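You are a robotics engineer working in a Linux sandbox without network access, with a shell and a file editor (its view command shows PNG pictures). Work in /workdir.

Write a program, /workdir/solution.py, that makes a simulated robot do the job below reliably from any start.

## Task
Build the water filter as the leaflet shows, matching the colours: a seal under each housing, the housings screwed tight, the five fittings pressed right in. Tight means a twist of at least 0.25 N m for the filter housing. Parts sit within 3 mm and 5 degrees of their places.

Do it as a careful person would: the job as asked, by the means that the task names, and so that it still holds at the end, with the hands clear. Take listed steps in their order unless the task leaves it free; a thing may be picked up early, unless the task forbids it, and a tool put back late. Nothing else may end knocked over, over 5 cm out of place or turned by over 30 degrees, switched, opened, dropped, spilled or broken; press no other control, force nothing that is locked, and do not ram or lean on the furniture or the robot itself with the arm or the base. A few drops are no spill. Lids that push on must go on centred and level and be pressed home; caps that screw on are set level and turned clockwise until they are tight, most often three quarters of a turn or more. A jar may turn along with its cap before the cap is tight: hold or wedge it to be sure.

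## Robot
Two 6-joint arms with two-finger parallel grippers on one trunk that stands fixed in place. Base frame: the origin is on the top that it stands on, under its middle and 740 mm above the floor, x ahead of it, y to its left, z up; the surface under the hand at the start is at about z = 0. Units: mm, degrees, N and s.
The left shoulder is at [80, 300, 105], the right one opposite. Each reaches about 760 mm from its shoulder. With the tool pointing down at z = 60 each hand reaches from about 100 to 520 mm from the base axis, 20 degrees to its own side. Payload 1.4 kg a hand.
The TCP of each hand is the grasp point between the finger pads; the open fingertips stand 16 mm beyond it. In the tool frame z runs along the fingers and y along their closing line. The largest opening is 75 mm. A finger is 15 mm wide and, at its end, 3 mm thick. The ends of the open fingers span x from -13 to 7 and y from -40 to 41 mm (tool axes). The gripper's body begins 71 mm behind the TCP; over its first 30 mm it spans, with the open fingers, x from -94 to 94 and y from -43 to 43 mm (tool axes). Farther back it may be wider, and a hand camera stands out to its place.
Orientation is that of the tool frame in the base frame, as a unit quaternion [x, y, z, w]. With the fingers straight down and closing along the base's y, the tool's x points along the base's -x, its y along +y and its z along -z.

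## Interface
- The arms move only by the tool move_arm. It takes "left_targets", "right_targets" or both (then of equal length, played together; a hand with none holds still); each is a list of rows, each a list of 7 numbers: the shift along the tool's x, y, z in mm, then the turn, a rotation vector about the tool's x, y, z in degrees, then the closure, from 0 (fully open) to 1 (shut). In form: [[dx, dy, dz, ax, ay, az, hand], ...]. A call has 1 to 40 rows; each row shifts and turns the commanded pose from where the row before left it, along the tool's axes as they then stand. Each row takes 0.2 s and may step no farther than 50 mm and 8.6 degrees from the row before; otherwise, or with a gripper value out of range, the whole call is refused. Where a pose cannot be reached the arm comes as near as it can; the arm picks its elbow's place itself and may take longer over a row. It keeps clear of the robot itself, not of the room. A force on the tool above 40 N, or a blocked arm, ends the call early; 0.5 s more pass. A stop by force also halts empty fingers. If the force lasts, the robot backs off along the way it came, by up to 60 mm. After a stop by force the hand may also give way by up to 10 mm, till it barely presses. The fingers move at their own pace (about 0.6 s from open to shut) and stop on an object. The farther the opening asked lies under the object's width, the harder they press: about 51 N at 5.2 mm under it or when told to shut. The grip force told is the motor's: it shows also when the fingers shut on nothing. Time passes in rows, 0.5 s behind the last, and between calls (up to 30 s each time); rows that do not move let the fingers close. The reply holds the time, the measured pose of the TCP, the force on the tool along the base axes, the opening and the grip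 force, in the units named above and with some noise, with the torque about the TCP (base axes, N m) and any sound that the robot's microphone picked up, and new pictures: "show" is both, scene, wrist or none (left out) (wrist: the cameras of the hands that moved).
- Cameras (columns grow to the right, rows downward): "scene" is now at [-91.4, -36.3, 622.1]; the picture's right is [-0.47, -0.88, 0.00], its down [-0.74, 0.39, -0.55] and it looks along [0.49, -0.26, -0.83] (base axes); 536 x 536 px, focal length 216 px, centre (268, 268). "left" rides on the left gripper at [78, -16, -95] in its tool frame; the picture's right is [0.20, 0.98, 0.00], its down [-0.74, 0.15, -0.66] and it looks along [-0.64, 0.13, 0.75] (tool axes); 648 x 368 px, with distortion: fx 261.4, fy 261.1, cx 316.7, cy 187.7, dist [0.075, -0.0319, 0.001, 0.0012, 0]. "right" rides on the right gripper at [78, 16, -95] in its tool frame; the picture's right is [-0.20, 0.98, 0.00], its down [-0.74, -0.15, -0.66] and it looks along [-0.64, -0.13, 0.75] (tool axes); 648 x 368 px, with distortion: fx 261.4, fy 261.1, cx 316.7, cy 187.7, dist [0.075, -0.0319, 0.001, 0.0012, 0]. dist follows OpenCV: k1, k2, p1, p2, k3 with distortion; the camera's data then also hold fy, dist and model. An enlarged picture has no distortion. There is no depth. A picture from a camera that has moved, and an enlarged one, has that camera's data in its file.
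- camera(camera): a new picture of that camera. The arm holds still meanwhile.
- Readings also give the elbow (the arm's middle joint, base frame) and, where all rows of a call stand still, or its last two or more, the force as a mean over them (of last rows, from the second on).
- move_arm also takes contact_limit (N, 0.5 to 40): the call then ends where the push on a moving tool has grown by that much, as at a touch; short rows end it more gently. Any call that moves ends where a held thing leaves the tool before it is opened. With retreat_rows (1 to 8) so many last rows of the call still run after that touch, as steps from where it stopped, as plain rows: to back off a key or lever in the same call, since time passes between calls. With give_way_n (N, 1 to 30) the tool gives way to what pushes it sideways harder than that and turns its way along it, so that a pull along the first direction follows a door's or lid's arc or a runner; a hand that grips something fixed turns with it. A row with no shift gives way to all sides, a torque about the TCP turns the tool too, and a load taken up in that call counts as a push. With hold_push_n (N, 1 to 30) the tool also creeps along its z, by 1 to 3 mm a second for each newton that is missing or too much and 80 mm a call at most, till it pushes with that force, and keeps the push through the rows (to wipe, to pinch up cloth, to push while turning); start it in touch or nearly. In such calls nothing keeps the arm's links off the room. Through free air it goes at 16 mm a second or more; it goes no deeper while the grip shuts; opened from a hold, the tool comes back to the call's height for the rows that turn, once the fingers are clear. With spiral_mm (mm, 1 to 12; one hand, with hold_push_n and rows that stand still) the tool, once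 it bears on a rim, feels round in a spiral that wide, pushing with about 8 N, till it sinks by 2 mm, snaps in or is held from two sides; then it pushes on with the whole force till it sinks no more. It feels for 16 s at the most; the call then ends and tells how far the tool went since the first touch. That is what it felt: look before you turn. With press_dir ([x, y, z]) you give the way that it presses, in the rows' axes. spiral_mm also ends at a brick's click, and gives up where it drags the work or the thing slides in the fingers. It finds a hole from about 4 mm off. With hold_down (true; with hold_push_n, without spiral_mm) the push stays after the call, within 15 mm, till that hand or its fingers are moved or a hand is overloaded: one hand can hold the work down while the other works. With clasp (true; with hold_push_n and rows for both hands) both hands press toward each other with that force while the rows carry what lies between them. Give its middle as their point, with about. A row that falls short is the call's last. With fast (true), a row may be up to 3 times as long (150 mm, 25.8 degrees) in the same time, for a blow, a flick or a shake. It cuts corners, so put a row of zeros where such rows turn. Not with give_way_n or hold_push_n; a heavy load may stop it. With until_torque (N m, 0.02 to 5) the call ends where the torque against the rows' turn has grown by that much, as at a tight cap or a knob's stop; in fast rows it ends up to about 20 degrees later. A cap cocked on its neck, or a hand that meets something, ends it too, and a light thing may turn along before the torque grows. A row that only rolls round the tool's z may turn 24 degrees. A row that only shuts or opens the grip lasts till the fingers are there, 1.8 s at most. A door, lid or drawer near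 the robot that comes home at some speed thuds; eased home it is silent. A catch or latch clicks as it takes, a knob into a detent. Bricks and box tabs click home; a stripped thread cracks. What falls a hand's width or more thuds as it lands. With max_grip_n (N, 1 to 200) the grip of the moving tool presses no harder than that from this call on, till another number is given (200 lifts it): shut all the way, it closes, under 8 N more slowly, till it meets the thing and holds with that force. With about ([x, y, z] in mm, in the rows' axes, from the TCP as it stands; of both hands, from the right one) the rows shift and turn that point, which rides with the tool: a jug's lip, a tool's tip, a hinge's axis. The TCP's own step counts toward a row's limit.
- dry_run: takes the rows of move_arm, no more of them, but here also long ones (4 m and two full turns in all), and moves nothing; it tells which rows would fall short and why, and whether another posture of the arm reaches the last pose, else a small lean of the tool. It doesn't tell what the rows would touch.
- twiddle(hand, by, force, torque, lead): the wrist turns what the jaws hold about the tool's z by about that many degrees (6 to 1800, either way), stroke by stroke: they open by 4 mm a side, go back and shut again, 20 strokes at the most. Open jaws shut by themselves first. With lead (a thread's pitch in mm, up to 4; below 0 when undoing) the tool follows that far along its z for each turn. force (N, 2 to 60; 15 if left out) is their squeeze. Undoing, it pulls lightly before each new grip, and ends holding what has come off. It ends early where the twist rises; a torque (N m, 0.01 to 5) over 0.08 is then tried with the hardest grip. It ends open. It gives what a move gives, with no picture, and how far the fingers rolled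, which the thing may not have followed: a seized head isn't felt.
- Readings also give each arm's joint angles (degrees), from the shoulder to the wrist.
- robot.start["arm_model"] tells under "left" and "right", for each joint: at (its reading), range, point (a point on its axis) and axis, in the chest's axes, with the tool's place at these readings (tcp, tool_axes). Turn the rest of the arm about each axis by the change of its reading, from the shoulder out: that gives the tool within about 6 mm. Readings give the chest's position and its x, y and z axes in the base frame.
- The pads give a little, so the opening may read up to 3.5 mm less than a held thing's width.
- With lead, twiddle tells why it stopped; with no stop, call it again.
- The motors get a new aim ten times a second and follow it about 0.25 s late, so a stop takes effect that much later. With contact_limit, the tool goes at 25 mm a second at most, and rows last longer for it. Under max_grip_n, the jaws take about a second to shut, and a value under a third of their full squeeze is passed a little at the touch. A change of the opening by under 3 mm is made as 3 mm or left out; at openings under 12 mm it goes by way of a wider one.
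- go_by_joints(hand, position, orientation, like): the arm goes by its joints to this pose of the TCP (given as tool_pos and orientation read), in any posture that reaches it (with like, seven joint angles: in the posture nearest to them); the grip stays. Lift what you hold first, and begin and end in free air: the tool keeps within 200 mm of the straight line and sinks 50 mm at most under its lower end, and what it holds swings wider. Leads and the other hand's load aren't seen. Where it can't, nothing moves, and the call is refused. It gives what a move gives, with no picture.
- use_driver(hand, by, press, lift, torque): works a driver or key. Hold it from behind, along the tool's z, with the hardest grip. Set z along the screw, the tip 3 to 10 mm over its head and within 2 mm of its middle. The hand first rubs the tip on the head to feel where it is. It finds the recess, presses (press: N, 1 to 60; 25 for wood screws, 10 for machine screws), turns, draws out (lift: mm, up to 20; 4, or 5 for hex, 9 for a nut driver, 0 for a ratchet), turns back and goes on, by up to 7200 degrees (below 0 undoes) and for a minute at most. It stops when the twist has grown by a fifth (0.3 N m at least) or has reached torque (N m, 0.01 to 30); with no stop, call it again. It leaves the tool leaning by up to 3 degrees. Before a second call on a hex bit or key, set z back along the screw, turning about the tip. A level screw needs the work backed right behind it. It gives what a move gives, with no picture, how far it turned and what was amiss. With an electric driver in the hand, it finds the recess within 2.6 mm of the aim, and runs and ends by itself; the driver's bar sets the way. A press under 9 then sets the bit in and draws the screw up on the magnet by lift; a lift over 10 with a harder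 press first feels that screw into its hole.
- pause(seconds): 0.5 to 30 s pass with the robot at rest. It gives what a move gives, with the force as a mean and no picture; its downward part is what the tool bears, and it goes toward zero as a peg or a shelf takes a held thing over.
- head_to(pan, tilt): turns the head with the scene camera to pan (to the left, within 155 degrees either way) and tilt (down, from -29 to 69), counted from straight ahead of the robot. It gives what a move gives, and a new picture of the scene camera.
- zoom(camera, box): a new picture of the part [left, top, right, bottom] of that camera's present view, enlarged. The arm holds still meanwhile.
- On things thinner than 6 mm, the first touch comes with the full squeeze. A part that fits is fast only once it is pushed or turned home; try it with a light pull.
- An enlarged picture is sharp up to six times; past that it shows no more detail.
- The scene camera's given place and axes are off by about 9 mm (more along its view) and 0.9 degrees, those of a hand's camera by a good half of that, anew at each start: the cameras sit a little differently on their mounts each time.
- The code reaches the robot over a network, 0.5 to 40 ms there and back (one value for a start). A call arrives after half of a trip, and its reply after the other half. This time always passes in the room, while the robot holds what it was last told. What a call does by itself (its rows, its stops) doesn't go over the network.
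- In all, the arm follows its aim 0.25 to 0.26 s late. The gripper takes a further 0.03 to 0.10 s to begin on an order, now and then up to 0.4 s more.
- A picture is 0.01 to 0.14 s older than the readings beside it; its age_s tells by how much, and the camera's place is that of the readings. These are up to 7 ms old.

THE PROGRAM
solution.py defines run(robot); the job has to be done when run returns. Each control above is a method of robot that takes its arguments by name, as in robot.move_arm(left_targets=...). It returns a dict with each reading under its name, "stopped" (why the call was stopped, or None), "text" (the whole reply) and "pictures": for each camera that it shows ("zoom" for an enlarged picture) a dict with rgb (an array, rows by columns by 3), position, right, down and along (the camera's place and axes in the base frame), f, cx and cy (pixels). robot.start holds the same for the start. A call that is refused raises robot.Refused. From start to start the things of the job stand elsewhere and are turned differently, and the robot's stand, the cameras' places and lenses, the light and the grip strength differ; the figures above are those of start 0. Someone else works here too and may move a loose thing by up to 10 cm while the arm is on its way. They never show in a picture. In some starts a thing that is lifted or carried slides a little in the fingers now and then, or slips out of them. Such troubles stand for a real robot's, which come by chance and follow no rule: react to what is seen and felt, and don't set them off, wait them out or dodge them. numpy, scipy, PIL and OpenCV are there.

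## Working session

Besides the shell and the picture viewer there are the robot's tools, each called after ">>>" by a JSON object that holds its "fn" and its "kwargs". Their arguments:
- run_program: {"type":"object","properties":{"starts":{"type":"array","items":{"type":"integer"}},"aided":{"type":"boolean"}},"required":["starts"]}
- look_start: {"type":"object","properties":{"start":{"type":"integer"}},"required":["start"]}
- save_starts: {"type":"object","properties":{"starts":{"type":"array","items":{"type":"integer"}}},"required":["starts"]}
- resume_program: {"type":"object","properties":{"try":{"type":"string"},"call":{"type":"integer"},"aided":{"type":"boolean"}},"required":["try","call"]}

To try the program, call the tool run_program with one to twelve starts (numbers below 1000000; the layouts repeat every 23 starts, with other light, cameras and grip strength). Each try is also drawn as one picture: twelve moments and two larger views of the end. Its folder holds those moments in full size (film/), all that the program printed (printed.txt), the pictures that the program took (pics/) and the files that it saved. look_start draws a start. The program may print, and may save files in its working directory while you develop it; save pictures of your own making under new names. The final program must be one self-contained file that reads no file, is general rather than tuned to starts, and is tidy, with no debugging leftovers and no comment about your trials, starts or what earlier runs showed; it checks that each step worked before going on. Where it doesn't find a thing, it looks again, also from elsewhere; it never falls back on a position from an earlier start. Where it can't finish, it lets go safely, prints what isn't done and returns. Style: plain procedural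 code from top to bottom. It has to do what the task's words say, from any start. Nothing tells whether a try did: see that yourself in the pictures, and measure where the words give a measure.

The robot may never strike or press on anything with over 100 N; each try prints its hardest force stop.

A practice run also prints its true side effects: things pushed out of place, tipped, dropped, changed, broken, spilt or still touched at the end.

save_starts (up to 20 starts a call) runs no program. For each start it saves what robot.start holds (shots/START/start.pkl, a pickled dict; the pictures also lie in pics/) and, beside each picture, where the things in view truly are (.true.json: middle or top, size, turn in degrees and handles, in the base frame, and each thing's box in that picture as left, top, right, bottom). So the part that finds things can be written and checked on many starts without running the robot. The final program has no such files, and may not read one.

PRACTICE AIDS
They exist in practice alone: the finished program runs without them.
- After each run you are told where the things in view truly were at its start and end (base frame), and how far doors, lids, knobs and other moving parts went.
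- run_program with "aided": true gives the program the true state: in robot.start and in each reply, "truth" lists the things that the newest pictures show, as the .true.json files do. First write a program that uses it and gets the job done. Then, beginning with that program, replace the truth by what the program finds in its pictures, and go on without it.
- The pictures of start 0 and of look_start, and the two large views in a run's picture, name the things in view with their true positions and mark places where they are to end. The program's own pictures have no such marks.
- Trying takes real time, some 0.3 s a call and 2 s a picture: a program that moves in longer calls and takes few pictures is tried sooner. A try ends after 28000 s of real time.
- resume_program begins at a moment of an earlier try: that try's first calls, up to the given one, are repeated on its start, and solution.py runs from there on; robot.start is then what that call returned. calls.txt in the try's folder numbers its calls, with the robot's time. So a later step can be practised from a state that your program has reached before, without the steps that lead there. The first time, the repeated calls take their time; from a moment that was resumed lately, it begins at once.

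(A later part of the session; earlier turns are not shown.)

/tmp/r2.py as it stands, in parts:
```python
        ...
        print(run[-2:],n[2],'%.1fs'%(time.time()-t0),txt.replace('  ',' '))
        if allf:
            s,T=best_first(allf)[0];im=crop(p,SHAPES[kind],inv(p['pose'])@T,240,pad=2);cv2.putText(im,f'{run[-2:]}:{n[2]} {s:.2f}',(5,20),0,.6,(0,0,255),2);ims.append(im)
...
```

View /tmp/a.png

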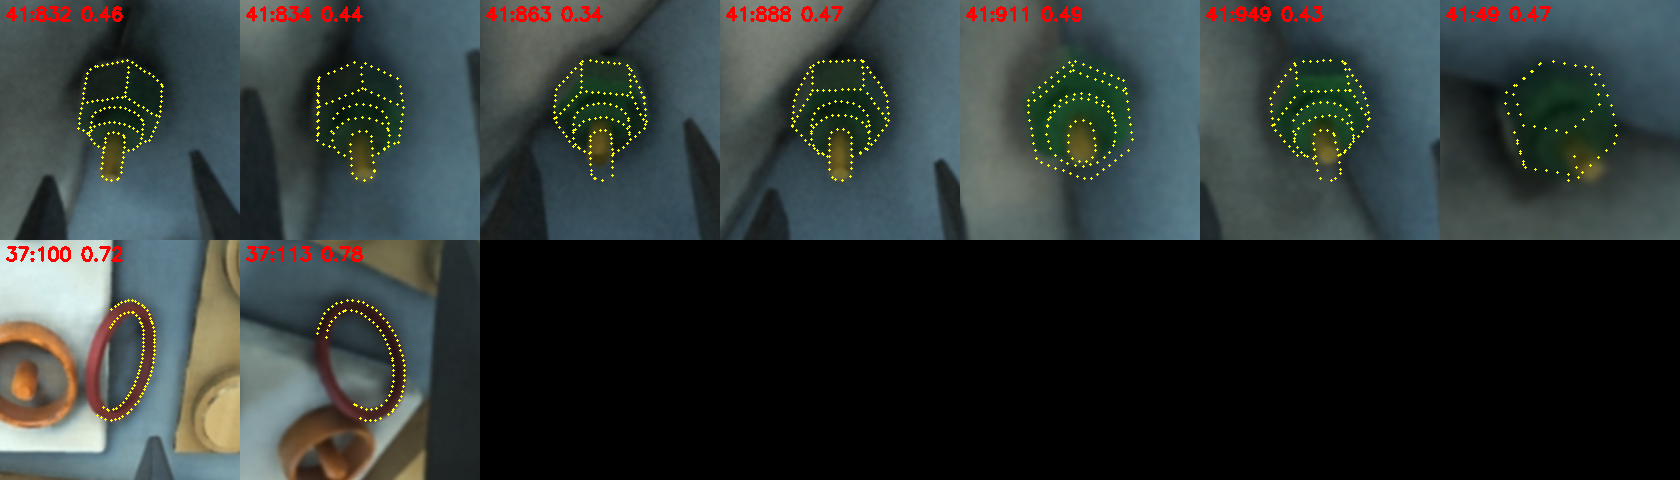

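```bash
cd /workdir && sed -e "s/^        if allf:/        for s,T in best_first(allf)[:4]: print('   %.2f'%s,apply(T,SHAPES[kind]['centre']),T[:3,2],'in base',apply(inv(now.base)@T,SHAPES[kind]['centre']),(inv(now.base)@T)[:3,2],'gap',np.min([distance(so,apply(T,SHAPES[kind]['fine'])) for so in solids_of('base',now.base)]).round(1),'cam',apply(inv(now.base),p['pose'][:3,3]),'share',outline(SHAPES[kind],inv(p['pose'])@T,p)['share'])\n&/" dev/reseen.py > /tmp/r2.py; python /tmp/r2.py 045_start37:seal:100,113; grep -n "slipped\|search" runs/043_start31/trace.txt | head -8; grep -n "seen.*seal\|found seal" runs/043_start30/trace.txt | head -14
```

```text
37 100 2.2s  | | | 0.20[ 359 -198  34]1.00 | 0.72[ 372 -202  25]0.32 0.50[ 375 -203  24]0.62 | 0.40[ 368 -187  51]0.34 0.33[ 363 -192  55]0.39
   0.72 [ 371.55 -201.78   25.21] [-0.89  0.33  0.32] in base [82.85 72.87 25.21] [-0.35 -0.88  0.32] gap -10.1 cam [  0.7   56.74 224.86] share 0.6376811594202898
   0.50 [ 374.79 -203.35   23.8 ] [ 0.79 -0.02  0.62] in base [84.5  76.07 23.8 ] [0.04 0.79 0.62] gap 0.7 cam [  0.7   56.74 224.86] share 1.0
   0.41 [ 367.75 -203.35   20.77] [-0.77  0.39  0.51] in base [84.33 69.03 20.77] [-0.41 -0.76  0.51] gap -14.4 cam [  0.7   56.74 224.86] share 0.5771812080536913
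   0.40 [ 367.69 -186.65   51.39] [-0.91  0.23  0.34] in base [67.63 69.4  51.39] [-0.26 -0.9   0.34] gap -5.8 cam [  0.7   56.74 224.86] share 0.8580246913580247
37 113 7.4s  | 0.21[ 385 -201  18]1.00 | | 0.22[ 362 -199  32]1.00 0.19[ 391 -190  32]1.00 | 0.78[ 374 -198  24]0.29 0.67[ 375 -194  30]0.19 | 0.41[ 386 -170  56]0.15 0.25[ 369 -181  59]-0.01
   0.78 [ 374.12 -197.8    24.15] [-0.36  0.89  0.29] in base [78.94 75.54 24.15] [-0.9  -0.34  0.29] gap -14.7 cam [-97.96 170.33 196.73] share 0.7130434782608696
   0.67 [ 375.39 -193.57   29.83] [-0.31  0.93  0.19] in base [74.74 76.91 29.83] [-0.94 -0.29  0.19] gap -14.0 cam [-97.96 170.33 196.73] share 0.75
   0.63 [ 373.56 -192.73   28.5 ] [-0.2   0.94  0.29] in base [73.86 75.11 28.5 ] [-0.94 -0.18  0.29] gap -14.9 cam [-97.96 170.33 196.73] share 0.7419354838709677
   0.62 [ 374.53 -202.26   22.54] [0.77 0.03 0.64] in base [83.41 75.84 22.54] [-0.01  0.77  0.64] gap 1.0 cam [-97.96 170.33 196.73] share 1.0
21:  search 52 right ['gauge'] [ 291.2 -241.6    8. ] 80 of 391
22:  search 55 left ['gauge'] [368.2  59.    8. ] 64 of 323
23:  search 58 left ['gauge'] [395.2 209.6   8. ] 64 of 333
24:  search 60 right ['gauge'] [ 247.6 -277.6   19. ] 55 of 323
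26:  search 63 right ['gauge'] [ 413.2 -367.8    8.1] 66 of 323
27:  search 65 right ['gauge'] [ 89.5 -63.6   8.3] 43 of 267
28:  search 67 right ['gauge'] [ 394.5 -386.7    8. ] 35 of 311
29:  search 69 right ['gauge'] [388.6  82.6   8. ] 33 of 284
3:  found seal 0.64 [466.3 -78.9  18.4] [-0.  0.  1.]
4:  found seal 0.58 [466.6   8.   18.5] [-0. -0.  1.]
5:  found seal 0.56 [ 466.3 -166.1   18.5] [-0.  0.  1.]
22:  seen 53 seal 0.88 0.99 [468.1 -78.7  17.1] [ 0.5 -2.  -1.4] [-0.  0.  1.]
38:  seen 73 seal 0.85 0.99 [ 467.7 -166.    18.1] [-0.8 -2.2 -0.4] [0. 0. 1.]
54:  seen 94 seal 0.72 0.93 [467.7   8.9  17.4] [ 0.7 -1.4 -1. ] [-0.  0.  1.]
74:  found seal 0.64 [462.5  12.5  18.7] [-0.  0.  1.]
76:  seen 137 seal 0.50 0.79 [463.8   9.9  19.8] [ 1.3 -2.6  1.1] [-0.  0.  1.]
82:  seen 147 seal 0.44 0.73 [464.1   7.6  19.9] [ 0.3 -2.2  0.1] [-0.1  0.   1. ]
88:  seen 157 seal 0.48 0.76 [460.7   2.6  20.2] [-3.4 -5.1  0.3] [-0.1  0.   1. ]
94:  seen 170 seal 0.42 0.67 [456.5   8.2  19.1] [-4.2  5.7 -1. ] [-0.1 -0.   1. ]
100:  seen 182 seal 0.76 0.93 [162.5  67.2   4.5] [-0.5  2.1  2.2] [-0.  0.  1.]
102:  seen 186 seal 0.83 0.94 [167.   70.8   4.1] [ 4.5  3.5 -0.4] [-0.  0.  1.]
```

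```bash
cd /workdir; wc -l src/*.py; cat src/a_geometry.py src/b_shapes.py
```

```text
   160 src/a_geometry.py
   203 src/b_shapes.py
   236 src/c_vision.py
    93 src/d_body.py
   140 src/e_paths.py
   219 src/f_motion.py
   199 src/g_survey.py
    71 src/h_calibrate.py
   231 src/i_grasps.py
   199 src/j_search.py
   151 src/k_handling.py
   271 src/l_mounting.py
    69 src/z_run.py
  2242 total
"""Builds the water filter: seals, cartridges, housings and fittings, in the leaflet's order.

Units are mm, rad and N. A pose is a 4x4 matrix; most helpers also take stacks of them.
"""
from types import SimpleNamespace

import cv2
import numpy as np
from scipy.optimize import least_squares
from scipy.sparse.csgraph import dijkstra
from scipy.spatial.transform import Rotation

DEG = np.pi / 180
UP = np.array([0., 0., 1.])
RNG = np.random.default_rng(0)
now = SimpleNamespace()  # the robot, its arms and what is known of the table


def require(condition, complaint):
    """Breaks off the present attempt unless the condition holds."""
    if not condition:
        raise RuntimeError(complaint)


def attempt(step, *args):
    """Carries out a step and tells whether it went through."""
    try:
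        step(*args)
    except (RuntimeError, now.robot.Refused) as setback:
        print('Setback:', setback)
        print('   at', len(now.log), [f.name for f in traceback.extract_tb(setback.__traceback__)][1:-1])  #dbg
        return False
    return True


# ---------------------------------------------------------------- poses

def unit(v):
    return v / np.maximum(np.linalg.norm(v, axis=-1, keepdims=True), 1e-12)


def size(v):
    return np.linalg.norm(v, axis=-1)


def wrap(angle):
    return (angle + np.pi) % (2 * np.pi) - np.pi


def shift(x, y, z):
    x, y, z = np.broadcast_arrays(x, y, z)
    T = np.zeros(x.shape + (4, 4)) + np.eye(4)
    T[..., 0, 3], T[..., 1, 3], T[..., 2, 3] = x, y, z
    return T


def turn(axis, angle):
    angle = np.asarray(angle, float)
    i, j = (axis + 1) % 3, (axis + 2) % 3
    T = np.zeros(angle.shape + (4, 4)) + np.eye(4)
    T[..., i, i] = T[..., j, j] = np.cos(angle)
    T[..., j, i] = np.sin(angle)
    T[..., i, j] = -T[..., j, i]
    return T


def inv(T):
    S = np.zeros_like(T) + np.eye(4)
    S[..., :3, :3] = np.swapaxes(T[..., :3, :3], -1, -2)
    S[..., :3, 3:] = -S[..., :3, :3] @ T[..., :3, 3:]
    return S


def apply(T, points):
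    return np.asarray(points, float) @ T[:3, :3].T + T[:3, 3]


def twist(v):
    """The pose made of a shift v[:3] and a rotation vector v[3:]."""
    v = np.array(v, float)
    T = shift(v[..., 0], v[..., 1], v[..., 2])
    T[..., :3, :3] = Rotation.from_rotvec(v[..., 3:].reshape(-1, 3)).as_matrix().reshape(v.shape[:-1] + (3, 3))
    return T


def untwist(T):
    w = Rotation.from_matrix(T[..., :3, :3].reshape(-1, 3, 3)).as_rotvec().reshape(T.shape[:-2] + (3,))
    return np.concatenate([T[..., :3, 3], w], -1)


def levelled(T):
    """The nearest pose that stands flat on the table."""
    return shift(T[0, 3], T[1, 3], 0) @ turn(2, np.arctan2(T[1, 0], T[0, 0]))


def raised(T, height):
    return shift(0, 0, height) @ T


# ---------------------------------------------------------------- the arms

SIDE = {'right': 1, 'left': -1}
AXES = [2, 1, 1, 1, 2, 0]
LINKS = [shift(0, 0, 0), shift(20, 0, 105), shift(0, 0, 264), shift(245, 0, 60), shift(74, 0, 0), shift(0, 0, 0)]
TOOL = shift(166.3, 0, -44) @ turn(1, 90 * DEG)
LOW = np.radians([-140, -88, -88, -88, -88, -118])
HIGH = np.radians([140, 118, 85, 88, 88, 118])
MASSES = [(1, 1.5, (0, 0, 130)), (2, 1., (120, 0, 50)), (3, .45, (50, 0, 30)), (4, .4, (20, 0, 0)), (5, .7, (80, 0, -20))]
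PARK = np.radians([0, -30, -20, 50, 0, 0])


def frames(hand, q):
    """The frames of the six joints and of the tool."""
    T, out = shift(60, -300 * SIDE[hand], 0), []
    for i in range(6):
        T = T @ LINKS[i] @ turn(AXES[i], q[..., i])
        out.append(T)
    return out + [T @ TOOL]


def forward(hand, q):
    return frames(hand, q)[6]


def inverse(hand, T):
    """Joint angles for tool poses, and the room left to the nearest limit (below 0: out of reach)."""
    x, y, z = T[..., :3, 0], T[..., :3, 1], T[..., :3, 2]
    wrist = T[..., :3, 3] - 166.3 * z - 44 * x - [60, -300 * SIDE[hand], 105]
    q1 = np.arctan2(wrist[..., 1], wrist[..., 0])
    c, s = np.cos(q1), np.sin(q1)
    q5 = np.arcsin(np.clip(z[..., 1] * c - z[..., 0] * s, -1, 1))
    pitch = np.arctan2(-z[..., 2], z[..., 0] * c + z[..., 1] * s)
    radius = size(wrist[..., :2])
    out, high = radius - 20 - 74 * np.cos(pitch), wrist[..., 2] + 74 * np.sin(pitch)
    span, fore = np.hypot(out, high), np.hypot(245, 60)
    at_shoulder = (264 ** 2 + span ** 2 - fore ** 2) / (2 * 264 * span)
    at_elbow = (264 ** 2 + fore ** 2 - span ** 2) / (2 * 264 * fore)
    q2 = np.arctan2(out, high) - np.arccos(np.clip(at_shoulder, -1, 1))
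    q3 = np.pi / 2 - np.arccos(np.clip(at_elbow, -1, 1)) + np.arctan2(60, 245)
    top = np.stack([np.sin(pitch) * c, np.sin(pitch) * s, np.cos(pitch)], -1)
    q6 = np.arctan2((y * top).sum(-1), -(x * top).sum(-1))
    q = np.stack([q1, q2, q3, wrap(pitch - q2 - q3), q5, q6], -1)
    room = np.minimum(np.minimum(q - LOW, HIGH - q).min(-1), (radius - 50) / 300)
    return q, np.where(abs(at_shoulder) > 1, -1, np.minimum(room, 78 * DEG - abs(q5)))


def jacobian(hand, q, point):
    """How a point on the tool (m) and the tool's turn (rad) follow each joint; a row for each joint."""
    F = frames(hand, q)
    axes = np.stack([F[i][..., :3, AXES[i]] for i in range(6)], -2)
    arms = np.stack([point - F[i][..., :3, 3] for i in range(6)], -2)
    return np.concatenate([np.cross(axes, arms) / 1000, axes], -1)


def gravity_load(hand, q):
    """The torque of the arm's own weight on each joint, in N m."""
    F, load = frames(hand, q), np.zeros(q.shape)
    for link, mass, centre in MASSES:
        load[..., :link + 1] -= 9.81 * mass * jacobian(hand, q, F[link][..., :3, :] @ (*centre, 1))[..., :link + 1, 2]
    return load


# ---------------------------------------------------------------- the things of the job

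# Colours as log(R/G), log(B/G) and a range of log brightness, all counted from the table's.
TINTS = {'table': (0, 0, -.62, .6), 'white': (.17, -.15, -.3, 2), 'black': (.1, -.05, -4, -.7),
         'red': (.85, -.17, -2, 2), 'orange': (.68, -.74, -2, 2), 'yellow': (.24, -.86, -2, 2),
         'wood': (.39, -.49, -2, 2), 'green': (-.42, -.55, -2, 2), 'blue': (-.27, .36, -2, 2),
         'clear': (-.16, .17, -.5, 2)}
COLOURS = list(TINTS) + ['brass', 'grey', 'hole', 'chrome']
CHROME = COLOURS.index('chrome')
LOOKS_LIKE = {'brass': dict(wood=1, yellow=1, orange=1), 'clear': dict(blue=1), 'blue': dict(clear=.4),
              'yellow': dict(wood=.5), 'orange': dict(wood=.5), 'grey': dict.fromkeys(TINTS, 1),
              'hole': dict(wood=1, black=1)}
MATCH = np.array([[LOOKS_LIKE.get(colour, {}).get(tint, tint == colour) for tint in TINTS] for colour in COLOURS], 'f')


def quads(rings, colour):
    faces = np.stack([rings[:-1, :-1], rings[:-1, 1:], rings[1:, 1:], rings[1:, :-1]], 2).reshape(-1, 4, 3)
    return faces, np.full(len(faces), COLOURS.index(colour))


def lathe(profile, colour, T=np.eye(4), sides=24):
    r, z = np.array(profile, float).T[..., None]
    a = np.linspace(0, 2 * np.pi, sides + 1)
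    return quads(apply(T, np.stack([r * np.cos(a), r * np.sin(a), z + 0 * a], -1)), colour)


def block(low, high, colour):
    square = [(1, 0), (1, 1), (0, 1), (0, 0), (1, 0)]
    rings = np.array([[(.5, .5, 0)] * 5, [(*s, 0) for s in square], [(*s, 1) for s in square], [(.5, .5, 1)] * 5])
    return quads(low + rings * np.subtract(high, low), colour)


def slab(low, high, r, colour):
    """A block with its edges rounded to the radius r."""
    k = np.r_[:16, 0]
    a, (x0, y0, z0), (x1, y1, z1) = (k - k // 4) * np.pi / 6, np.add(low, r), np.subtract(high, r)
    corners = np.array([(x1, y1), (x0, y1), (x0, y0), (x1, y0)])[k // 4]
    rings = [np.c_[corners + r * np.cos(b) * np.c_[np.cos(a), np.sin(a)], 0 * a + z + r * np.sin(b)]
             for z, first in ((z0, -90), (z1, 0)) for b in np.radians([first, first + 30, first + 60, first + 90])]
    return quads(np.array(rings + [rings[-1] * UP]), colour)


def tube(path, radius, colour):
    """A pipe along a path in the y-z plane."""
    steps = unit(np.diff(path, axis=0))
    side = np.cross(unit(np.r_[steps[:1], steps[1:] + steps[:-1], steps[-1:]]), [1, 0, 0])
    a = np.linspace(0, 2 * np.pi, 17)[:, None]
    rings = path[:, None] + radius * (np.cos(a) * [1, 0, 0] + np.sin(a) * side[:, None])
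    return quads(np.r_[0 * rings[:1] + path[0], rings, 0 * rings[:1] + path[-1]], colour)


def mesh(*pieces):
    """Faces with their normals and colours, and the edges between them."""
    faces, colour = (np.concatenate(x) for x in zip(*pieces))
    area = np.cross(faces[:, 2] - faces[:, 0], faces[:, 3] - faces[:, 1]) / 2
    normal = unit(area)
    corners, waiting, shared = np.round(faces * 50 + .123).astype(int), {}, []
    for face in range(len(faces)):
        for k in range(4):
            a, b = corners[face, k].tobytes(), corners[face, (k + 1) % 4].tobytes()
            if a != b and (b, a) in waiting:
                shared.append((face, k, waiting.pop((b, a))))
            else:
                waiting[a, b] = face
    one, k, other = np.array(shared).T
    return dict(faces=faces, normal=normal, area=size(area), colour=colour, rough=.3, enough=.5, one=one, other=other,
                start=faces[one, k], end=faces[one, (k + 1) % 4],
                crease=((normal[one] * normal[other]).sum(1) < .65) & (colour[one] != CHROME) | (colour[one] != colour[other]))


def can(radius, z0, z1, T=np.eye(4)):
    """A cylinder as an obstacle: its pose and half sizes."""
    return T @ shift(0, 0, (z0 + z1) / 2), np.array([radius, (z1 - z0) / 2])


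def box(low, high):
    return shift(*np.add(low, high) / 2), np.subtract(high, low) / 2


def stem(radius):
    return [(0, 0), (radius - .8, 0), (radius, .8), (radius, 15)]


def across(width, heights, depths, spins=(0,), aside=0, spare=15, leans=(*range(-120, 121, 10), -45, 45), cost=0):
    """Grips across a thing's axis, which lies that deep beyond the TCP: tool pose, width, opening and cost."""
    return [(turn(2, spin * DEG) @ shift(0, aside, height) @ turn(1, (180 + lean) * DEG) @ shift(0, 0, -depth),
             width, min(width + spare, 75), cost + .06 * depth)
            for spin in spins for height in heights for depth in depths for lean in leans]


def lying(m, angles):
    """The poses in which a shape touches the table, for pairs of tilt and spin in degrees."""
    tilt, spin = np.radians(angles).reshape(-1, 2).T
    poses = turn(1, tilt) @ turn(2, spin)
    return raised(poses, -(poses[:, 2, :3] @ m['corners'].T).min(1))


def shape(pieces, solids, keys, anchor, least, grain, rests, grips=(), is_round=True):
    """A kind of thing. Its z axis points up when it is mounted, from its lowest point.

    It is sought as a patch of a key colour, of at least that area, round its anchor, in steps of grain.
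    rests are the ways it can lie, as (tilt, spin) in degrees; it is laid down in one of the first two.
    Where it leans on something, it is sought in the poses of leans.
    """
    m = mesh(*pieces)
    points = np.concatenate([m['start'] + k / 6 * (m['end'] - m['start']) for k in range(7)])
    m.update(solids=solids, keys=[COLOURS.index(key) for key in keys.split()], anchor=np.array(anchor, float),
             least=least, grain=grain, grips=grips, round=is_round, centre=np.array([0, 0, points[:, 2].max() / 2]),
             reach=size(np.ptp(points, axis=0)) / 2, dots=points[np.unique(points // 12, axis=0, return_index=True)[1]],
             fine=points[np.unique(points // 4, axis=0, return_index=True)[1]],
             corners=np.unique(m['start'].round(2), axis=0), angles=rests)
    leans = ([(tilt, 0) for tilt in range(20, 180, 23)] if is_round else
             [(tilt + more, spin + twisted) for tilt, spin in rests for more, twisted in ((-25, 0), (25, 0), (0, -45), (0, 45))])
    m.update(rests=lying(m, rests), leans=lying(m, leans))
    return m


def cartridge(colour):
    profile = [(5.6, 0), (18.1, 0), (18.1, 8), (17.6, 8.1), (17.6, 86.9), (18.1, 87), (18.1, 95), (5.6, 95), (5.6, 0)]
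    return shape([lathe(profile, colour, sides=32)], [can(18, 0, 95)], colour, (0, 0, 60), 600, 5, [(0, 0), (90, 0)],
                 across(36, (50,), (0,), spare=20) + across(36, (66, 82), (0,), spare=20, cost=.3))


NECKS = {colour: shift(87 * (k - 1), 30.5, 0) for k, colour in enumerate(['yellow', 'black', 'orange'])}
SOCKETS = {name: (shift(54 * (k - 2), -45.45, 0), colour, bore) for k, (name, colour, bore) in enumerate(
    [('elbow', 'blue', 5.05), ('gauge', 'black', 4.65), ('bung', 'red', 6.), ('knob', 'green', 3.75), ('spout', 'grey', 6.9)])}
DECK, NECK_TOP, SPIGOT_TOP, SOCKET_TOP, RACK_TOP = 30., 44.8, 53., 47.8, 24.
RACK_HOLES = [(-84.3, -30.2, 7.), (-30, 25, 4.), (15, -29.5, 4.7), (50, 25, 6.3), (95, -29.5, 5.3)]
NOZZLE = shift(0, 0, 31) @ turn(0, 90 * DEG)
BEND = np.linspace(0, np.pi / 2, 7)
SWAN = np.r_[[(0, 0, 40.5)], np.c_[0 * BEND, 26.2 * np.cos(BEND) - 26.2, 105.1 + 26.2 * np.sin(BEND)],
             np.c_[0 * BEND, -45.3 - 14.6 * np.sin(BEND), 116.7 + 14.6 * np.cos(BEND)], [(0, -59.9, 101.3)]]

SHAPES = {
    'base': shape(
        [lathe([(19.5, DECK), (22.7, DECK), (22.7, NECK_TOP), (19.5, NECK_TOP), (19.5, DECK)], colour, T, 32)
         for colour, T in NECKS.items()]
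        + [lathe([(4.95, DECK), (4.95, 50), (3, SPIGOT_TOP), (0, SPIGOT_TOP)], colour, T, 16) for colour, T in NECKS.items()]
        + [lathe([(11.45, DECK), (11.45, SOCKET_TOP), (bore, SOCKET_TOP), (bore, DECK)], colour, T)
           for T, colour, bore in SOCKETS.values()],
        [box((-135, -68, 0), (135, 68, DECK))] + [can(22.7, 0, NECK_TOP, T) for T in NECKS.values()]
        + [can(5, 0, SPIGOT_TOP, T) for T in NECKS.values()] + [can(11.5, 0, SOCKET_TOP, T) for T, _, _ in SOCKETS.values()],
        'red', (0, -45.45, 42), 150, 3.5, [], is_round=False),
    'rack': shape(
        [block((-112, -47.3, 0), (112, 47.3, RACK_TOP), 'wood')]
        + [lathe([(r + more, 0), (r * more, 0)], colour, shift(x, y, RACK_TOP), 16)
           for x, y, r in RACK_HOLES[1:] for more, colour in ((1, 'wood'), (0, 'hole'))],
        [box((-112, -47.3, 0), (112, 47.3, RACK_TOP))], 'wood', (0, 0, RACK_TOP), 7000, 11, [(0, 0)], is_round=False),
    'board': shape([block((-120, -33, 0), (120, 33, 5), 'wood')],
                   [box((-120, -33, 0), (120, 33, 5))] + [can(26, 0, 16, shift(x, 0, 0)) for x in (-87, 0, 87)],
                   'wood', (0, 0, 5), 3000, 11, [(0, 0)], is_round=False),
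    'seal': shape(
        [lathe([(26.3 + 2.5 * np.sin(a), 2.5 - 2.6 * np.cos(a)) for a in np.arange(.5, 9) * np.pi / 4], 'red', sides=32)], [can(29, 0, 5)],
        'red', (0, 0, 5), 150, 2.2, [(0, 0)],
        [grip for lean in range(-30, 31, 10) for aside in (26, -26) for grip in across(
            4.7, (2 + abs(lean) / 8.5,), (16,), aside=aside, spare=13, leans=(lean,), cost=abs(lean) / 2.5 - 1)]),
    'yellow': cartridge('yellow'), 'black': cartridge('black'), 'orange': cartridge('orange'),
    'housing': shape(
        [lathe([(24.1, 14), (24.1, 0), (28.4, 0), (28.4, 14), (27.8, 14.1)], 'blue', sides=32),
         lathe([(27.8, 14.1), (27.8, 92)], 'clear', sides=32),
         lathe([(27.8, 92), (27.8, 103), (24.7, 106), (0, 106)], 'blue', sides=32),
         lathe([(0, 92), (24.1, 92), (24.1, 14)], 'clear', sides=32)],
        [can(28.3, 0, 106)], 'blue', (0, 0, 99), 350, 6, [(0, 0), (90, 0), (180, 0)],
        across(56, (50, 70), (0,), spare=19) + across(56, (36, 90), (0,), spare=19, cost=.5)),
    'elbow': shape(
        [lathe(stem(4.75) + [(8.9, 15), (8.9, 36.6), (5.9, 41), (0, 41)], 'blue'),
         lathe([(6.3, 0), (6.3, 23.2), (5.4, 24.2), (0, 24.2)], 'blue', NOZZLE)],
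        [can(4.75, 0, 15), can(9, 15, 41), can(6.3, 0, 24.2, NOZZLE)], 'blue', (0, 0, 29), 120, 2.5, [(90, 0), (90, 180)],
        across(33, (31,), (6, 10, 12.5), (0,), -7.6) + across(33, (31,), (6, 10, 12.5), (180,), 7.6)
        + across(18, (28,), (2, 8), (90, 270)), False),
    'gauge': shape(
        [lathe(stem(4.25) + [(6, 15), (6, 21)], 'brass'), lathe([(6, 21), (17, 21), (17, 37), (15.3, 37)], 'black', sides=32),
         lathe([(15.3, 37), (0, 37)], 'white', sides=32)],
        [can(5, 0, 21), can(17, 21, 37)], 'black white', (0, 0, 27), 100, 2.5, [(0, 0), (90, 0), (58, 0), (180, 0)],
        across(34, (29, 32), (3, 8, 11))),
    'bung': shape(
        [lathe(stem(5.45) + [(10, 15), (10, 29.5), (7.5, 32), (0, 32)], 'red')],
        [can(5.5, 0, 15), can(10.3, 15, 32)], 'red', (0, 0, 22), 100, 2.5, [(90, 0), (0, 0), (72, 0), (180, 0)],
        across(20.5, (22, 25), (6, 10, 12.5))),
    'knob': shape(
        [lathe(stem(3.3), 'brass'), lathe([(3.3, 15), (8.9, 15), (8.9, 21), (0, 21)], 'green'),
         lathe([(0, 21), (15, 21), (15, 34.3), (12.1, 38), (0, 38)], 'green', sides=6)],
        [can(3.3, 0, 15), can(9, 15, 21), can(15, 21, 38)], 'green', (0, 0, 29), 150, 3,
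        [(90, 30), (60, 0), (90, 0), (60, 30), (180, 0)],
        across(28, (28,), (3, 7, 11))),
    'spout': shape(
        [lathe(stem(6.5) + [(10, 15), (10, 36), (6.3, 40.5), (0, 40.5)], 'chrome'), tube(SWAN, 4.7, 'chrome')],
        [can(6.5, 0, 15), can(10, 15, 40), can(5, 34, 115), box((-5, -65, 118), (5, -5, 136)), can(5, 101, 125, shift(0, -60, 0))],
        'chrome', (0, 0, 25), 500, 4, [(93, 0), (93, 180)],
        across(20, (29,), (8,), range(0, 360, 15), spare=22, leans=range(-90, 91, 10))
        + across(20, (27,), (11, 13), (0, 180), spare=22, leans=range(-80, 81, 10), cost=1)
        + [grip for height in (56, 72) for grip in across(9.4, (height,), (3,), range(0, 360, 15), 0, 26, range(-90, 91, 15), height / 6 - 9)]
        + across(9.4, (85, 100), (3,), (90, 270), 0, 26, range(-90, 91, 10), 8), False),
}
SHAPES['base'].update(rests=np.eye(4)[None], enough=.18)
WHOLE_BASE = dict(SHAPES['base'], **mesh(slab((-135, -67.7, 5.5), (135, 68.4, DECK + .3), 4.2, 'grey'),
                                         (SHAPES['base']['faces'], SHAPES['base']['colour'])))
WHOLE_BASE['enough'] = .25
SHAPES['housing']['rough'] = .5
SHAPES['seal']['leans'] = SHAPES['seal']['leans'][:4]
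SHAPES['spout']['centre'] = np.array([0, 0, 25.])
```

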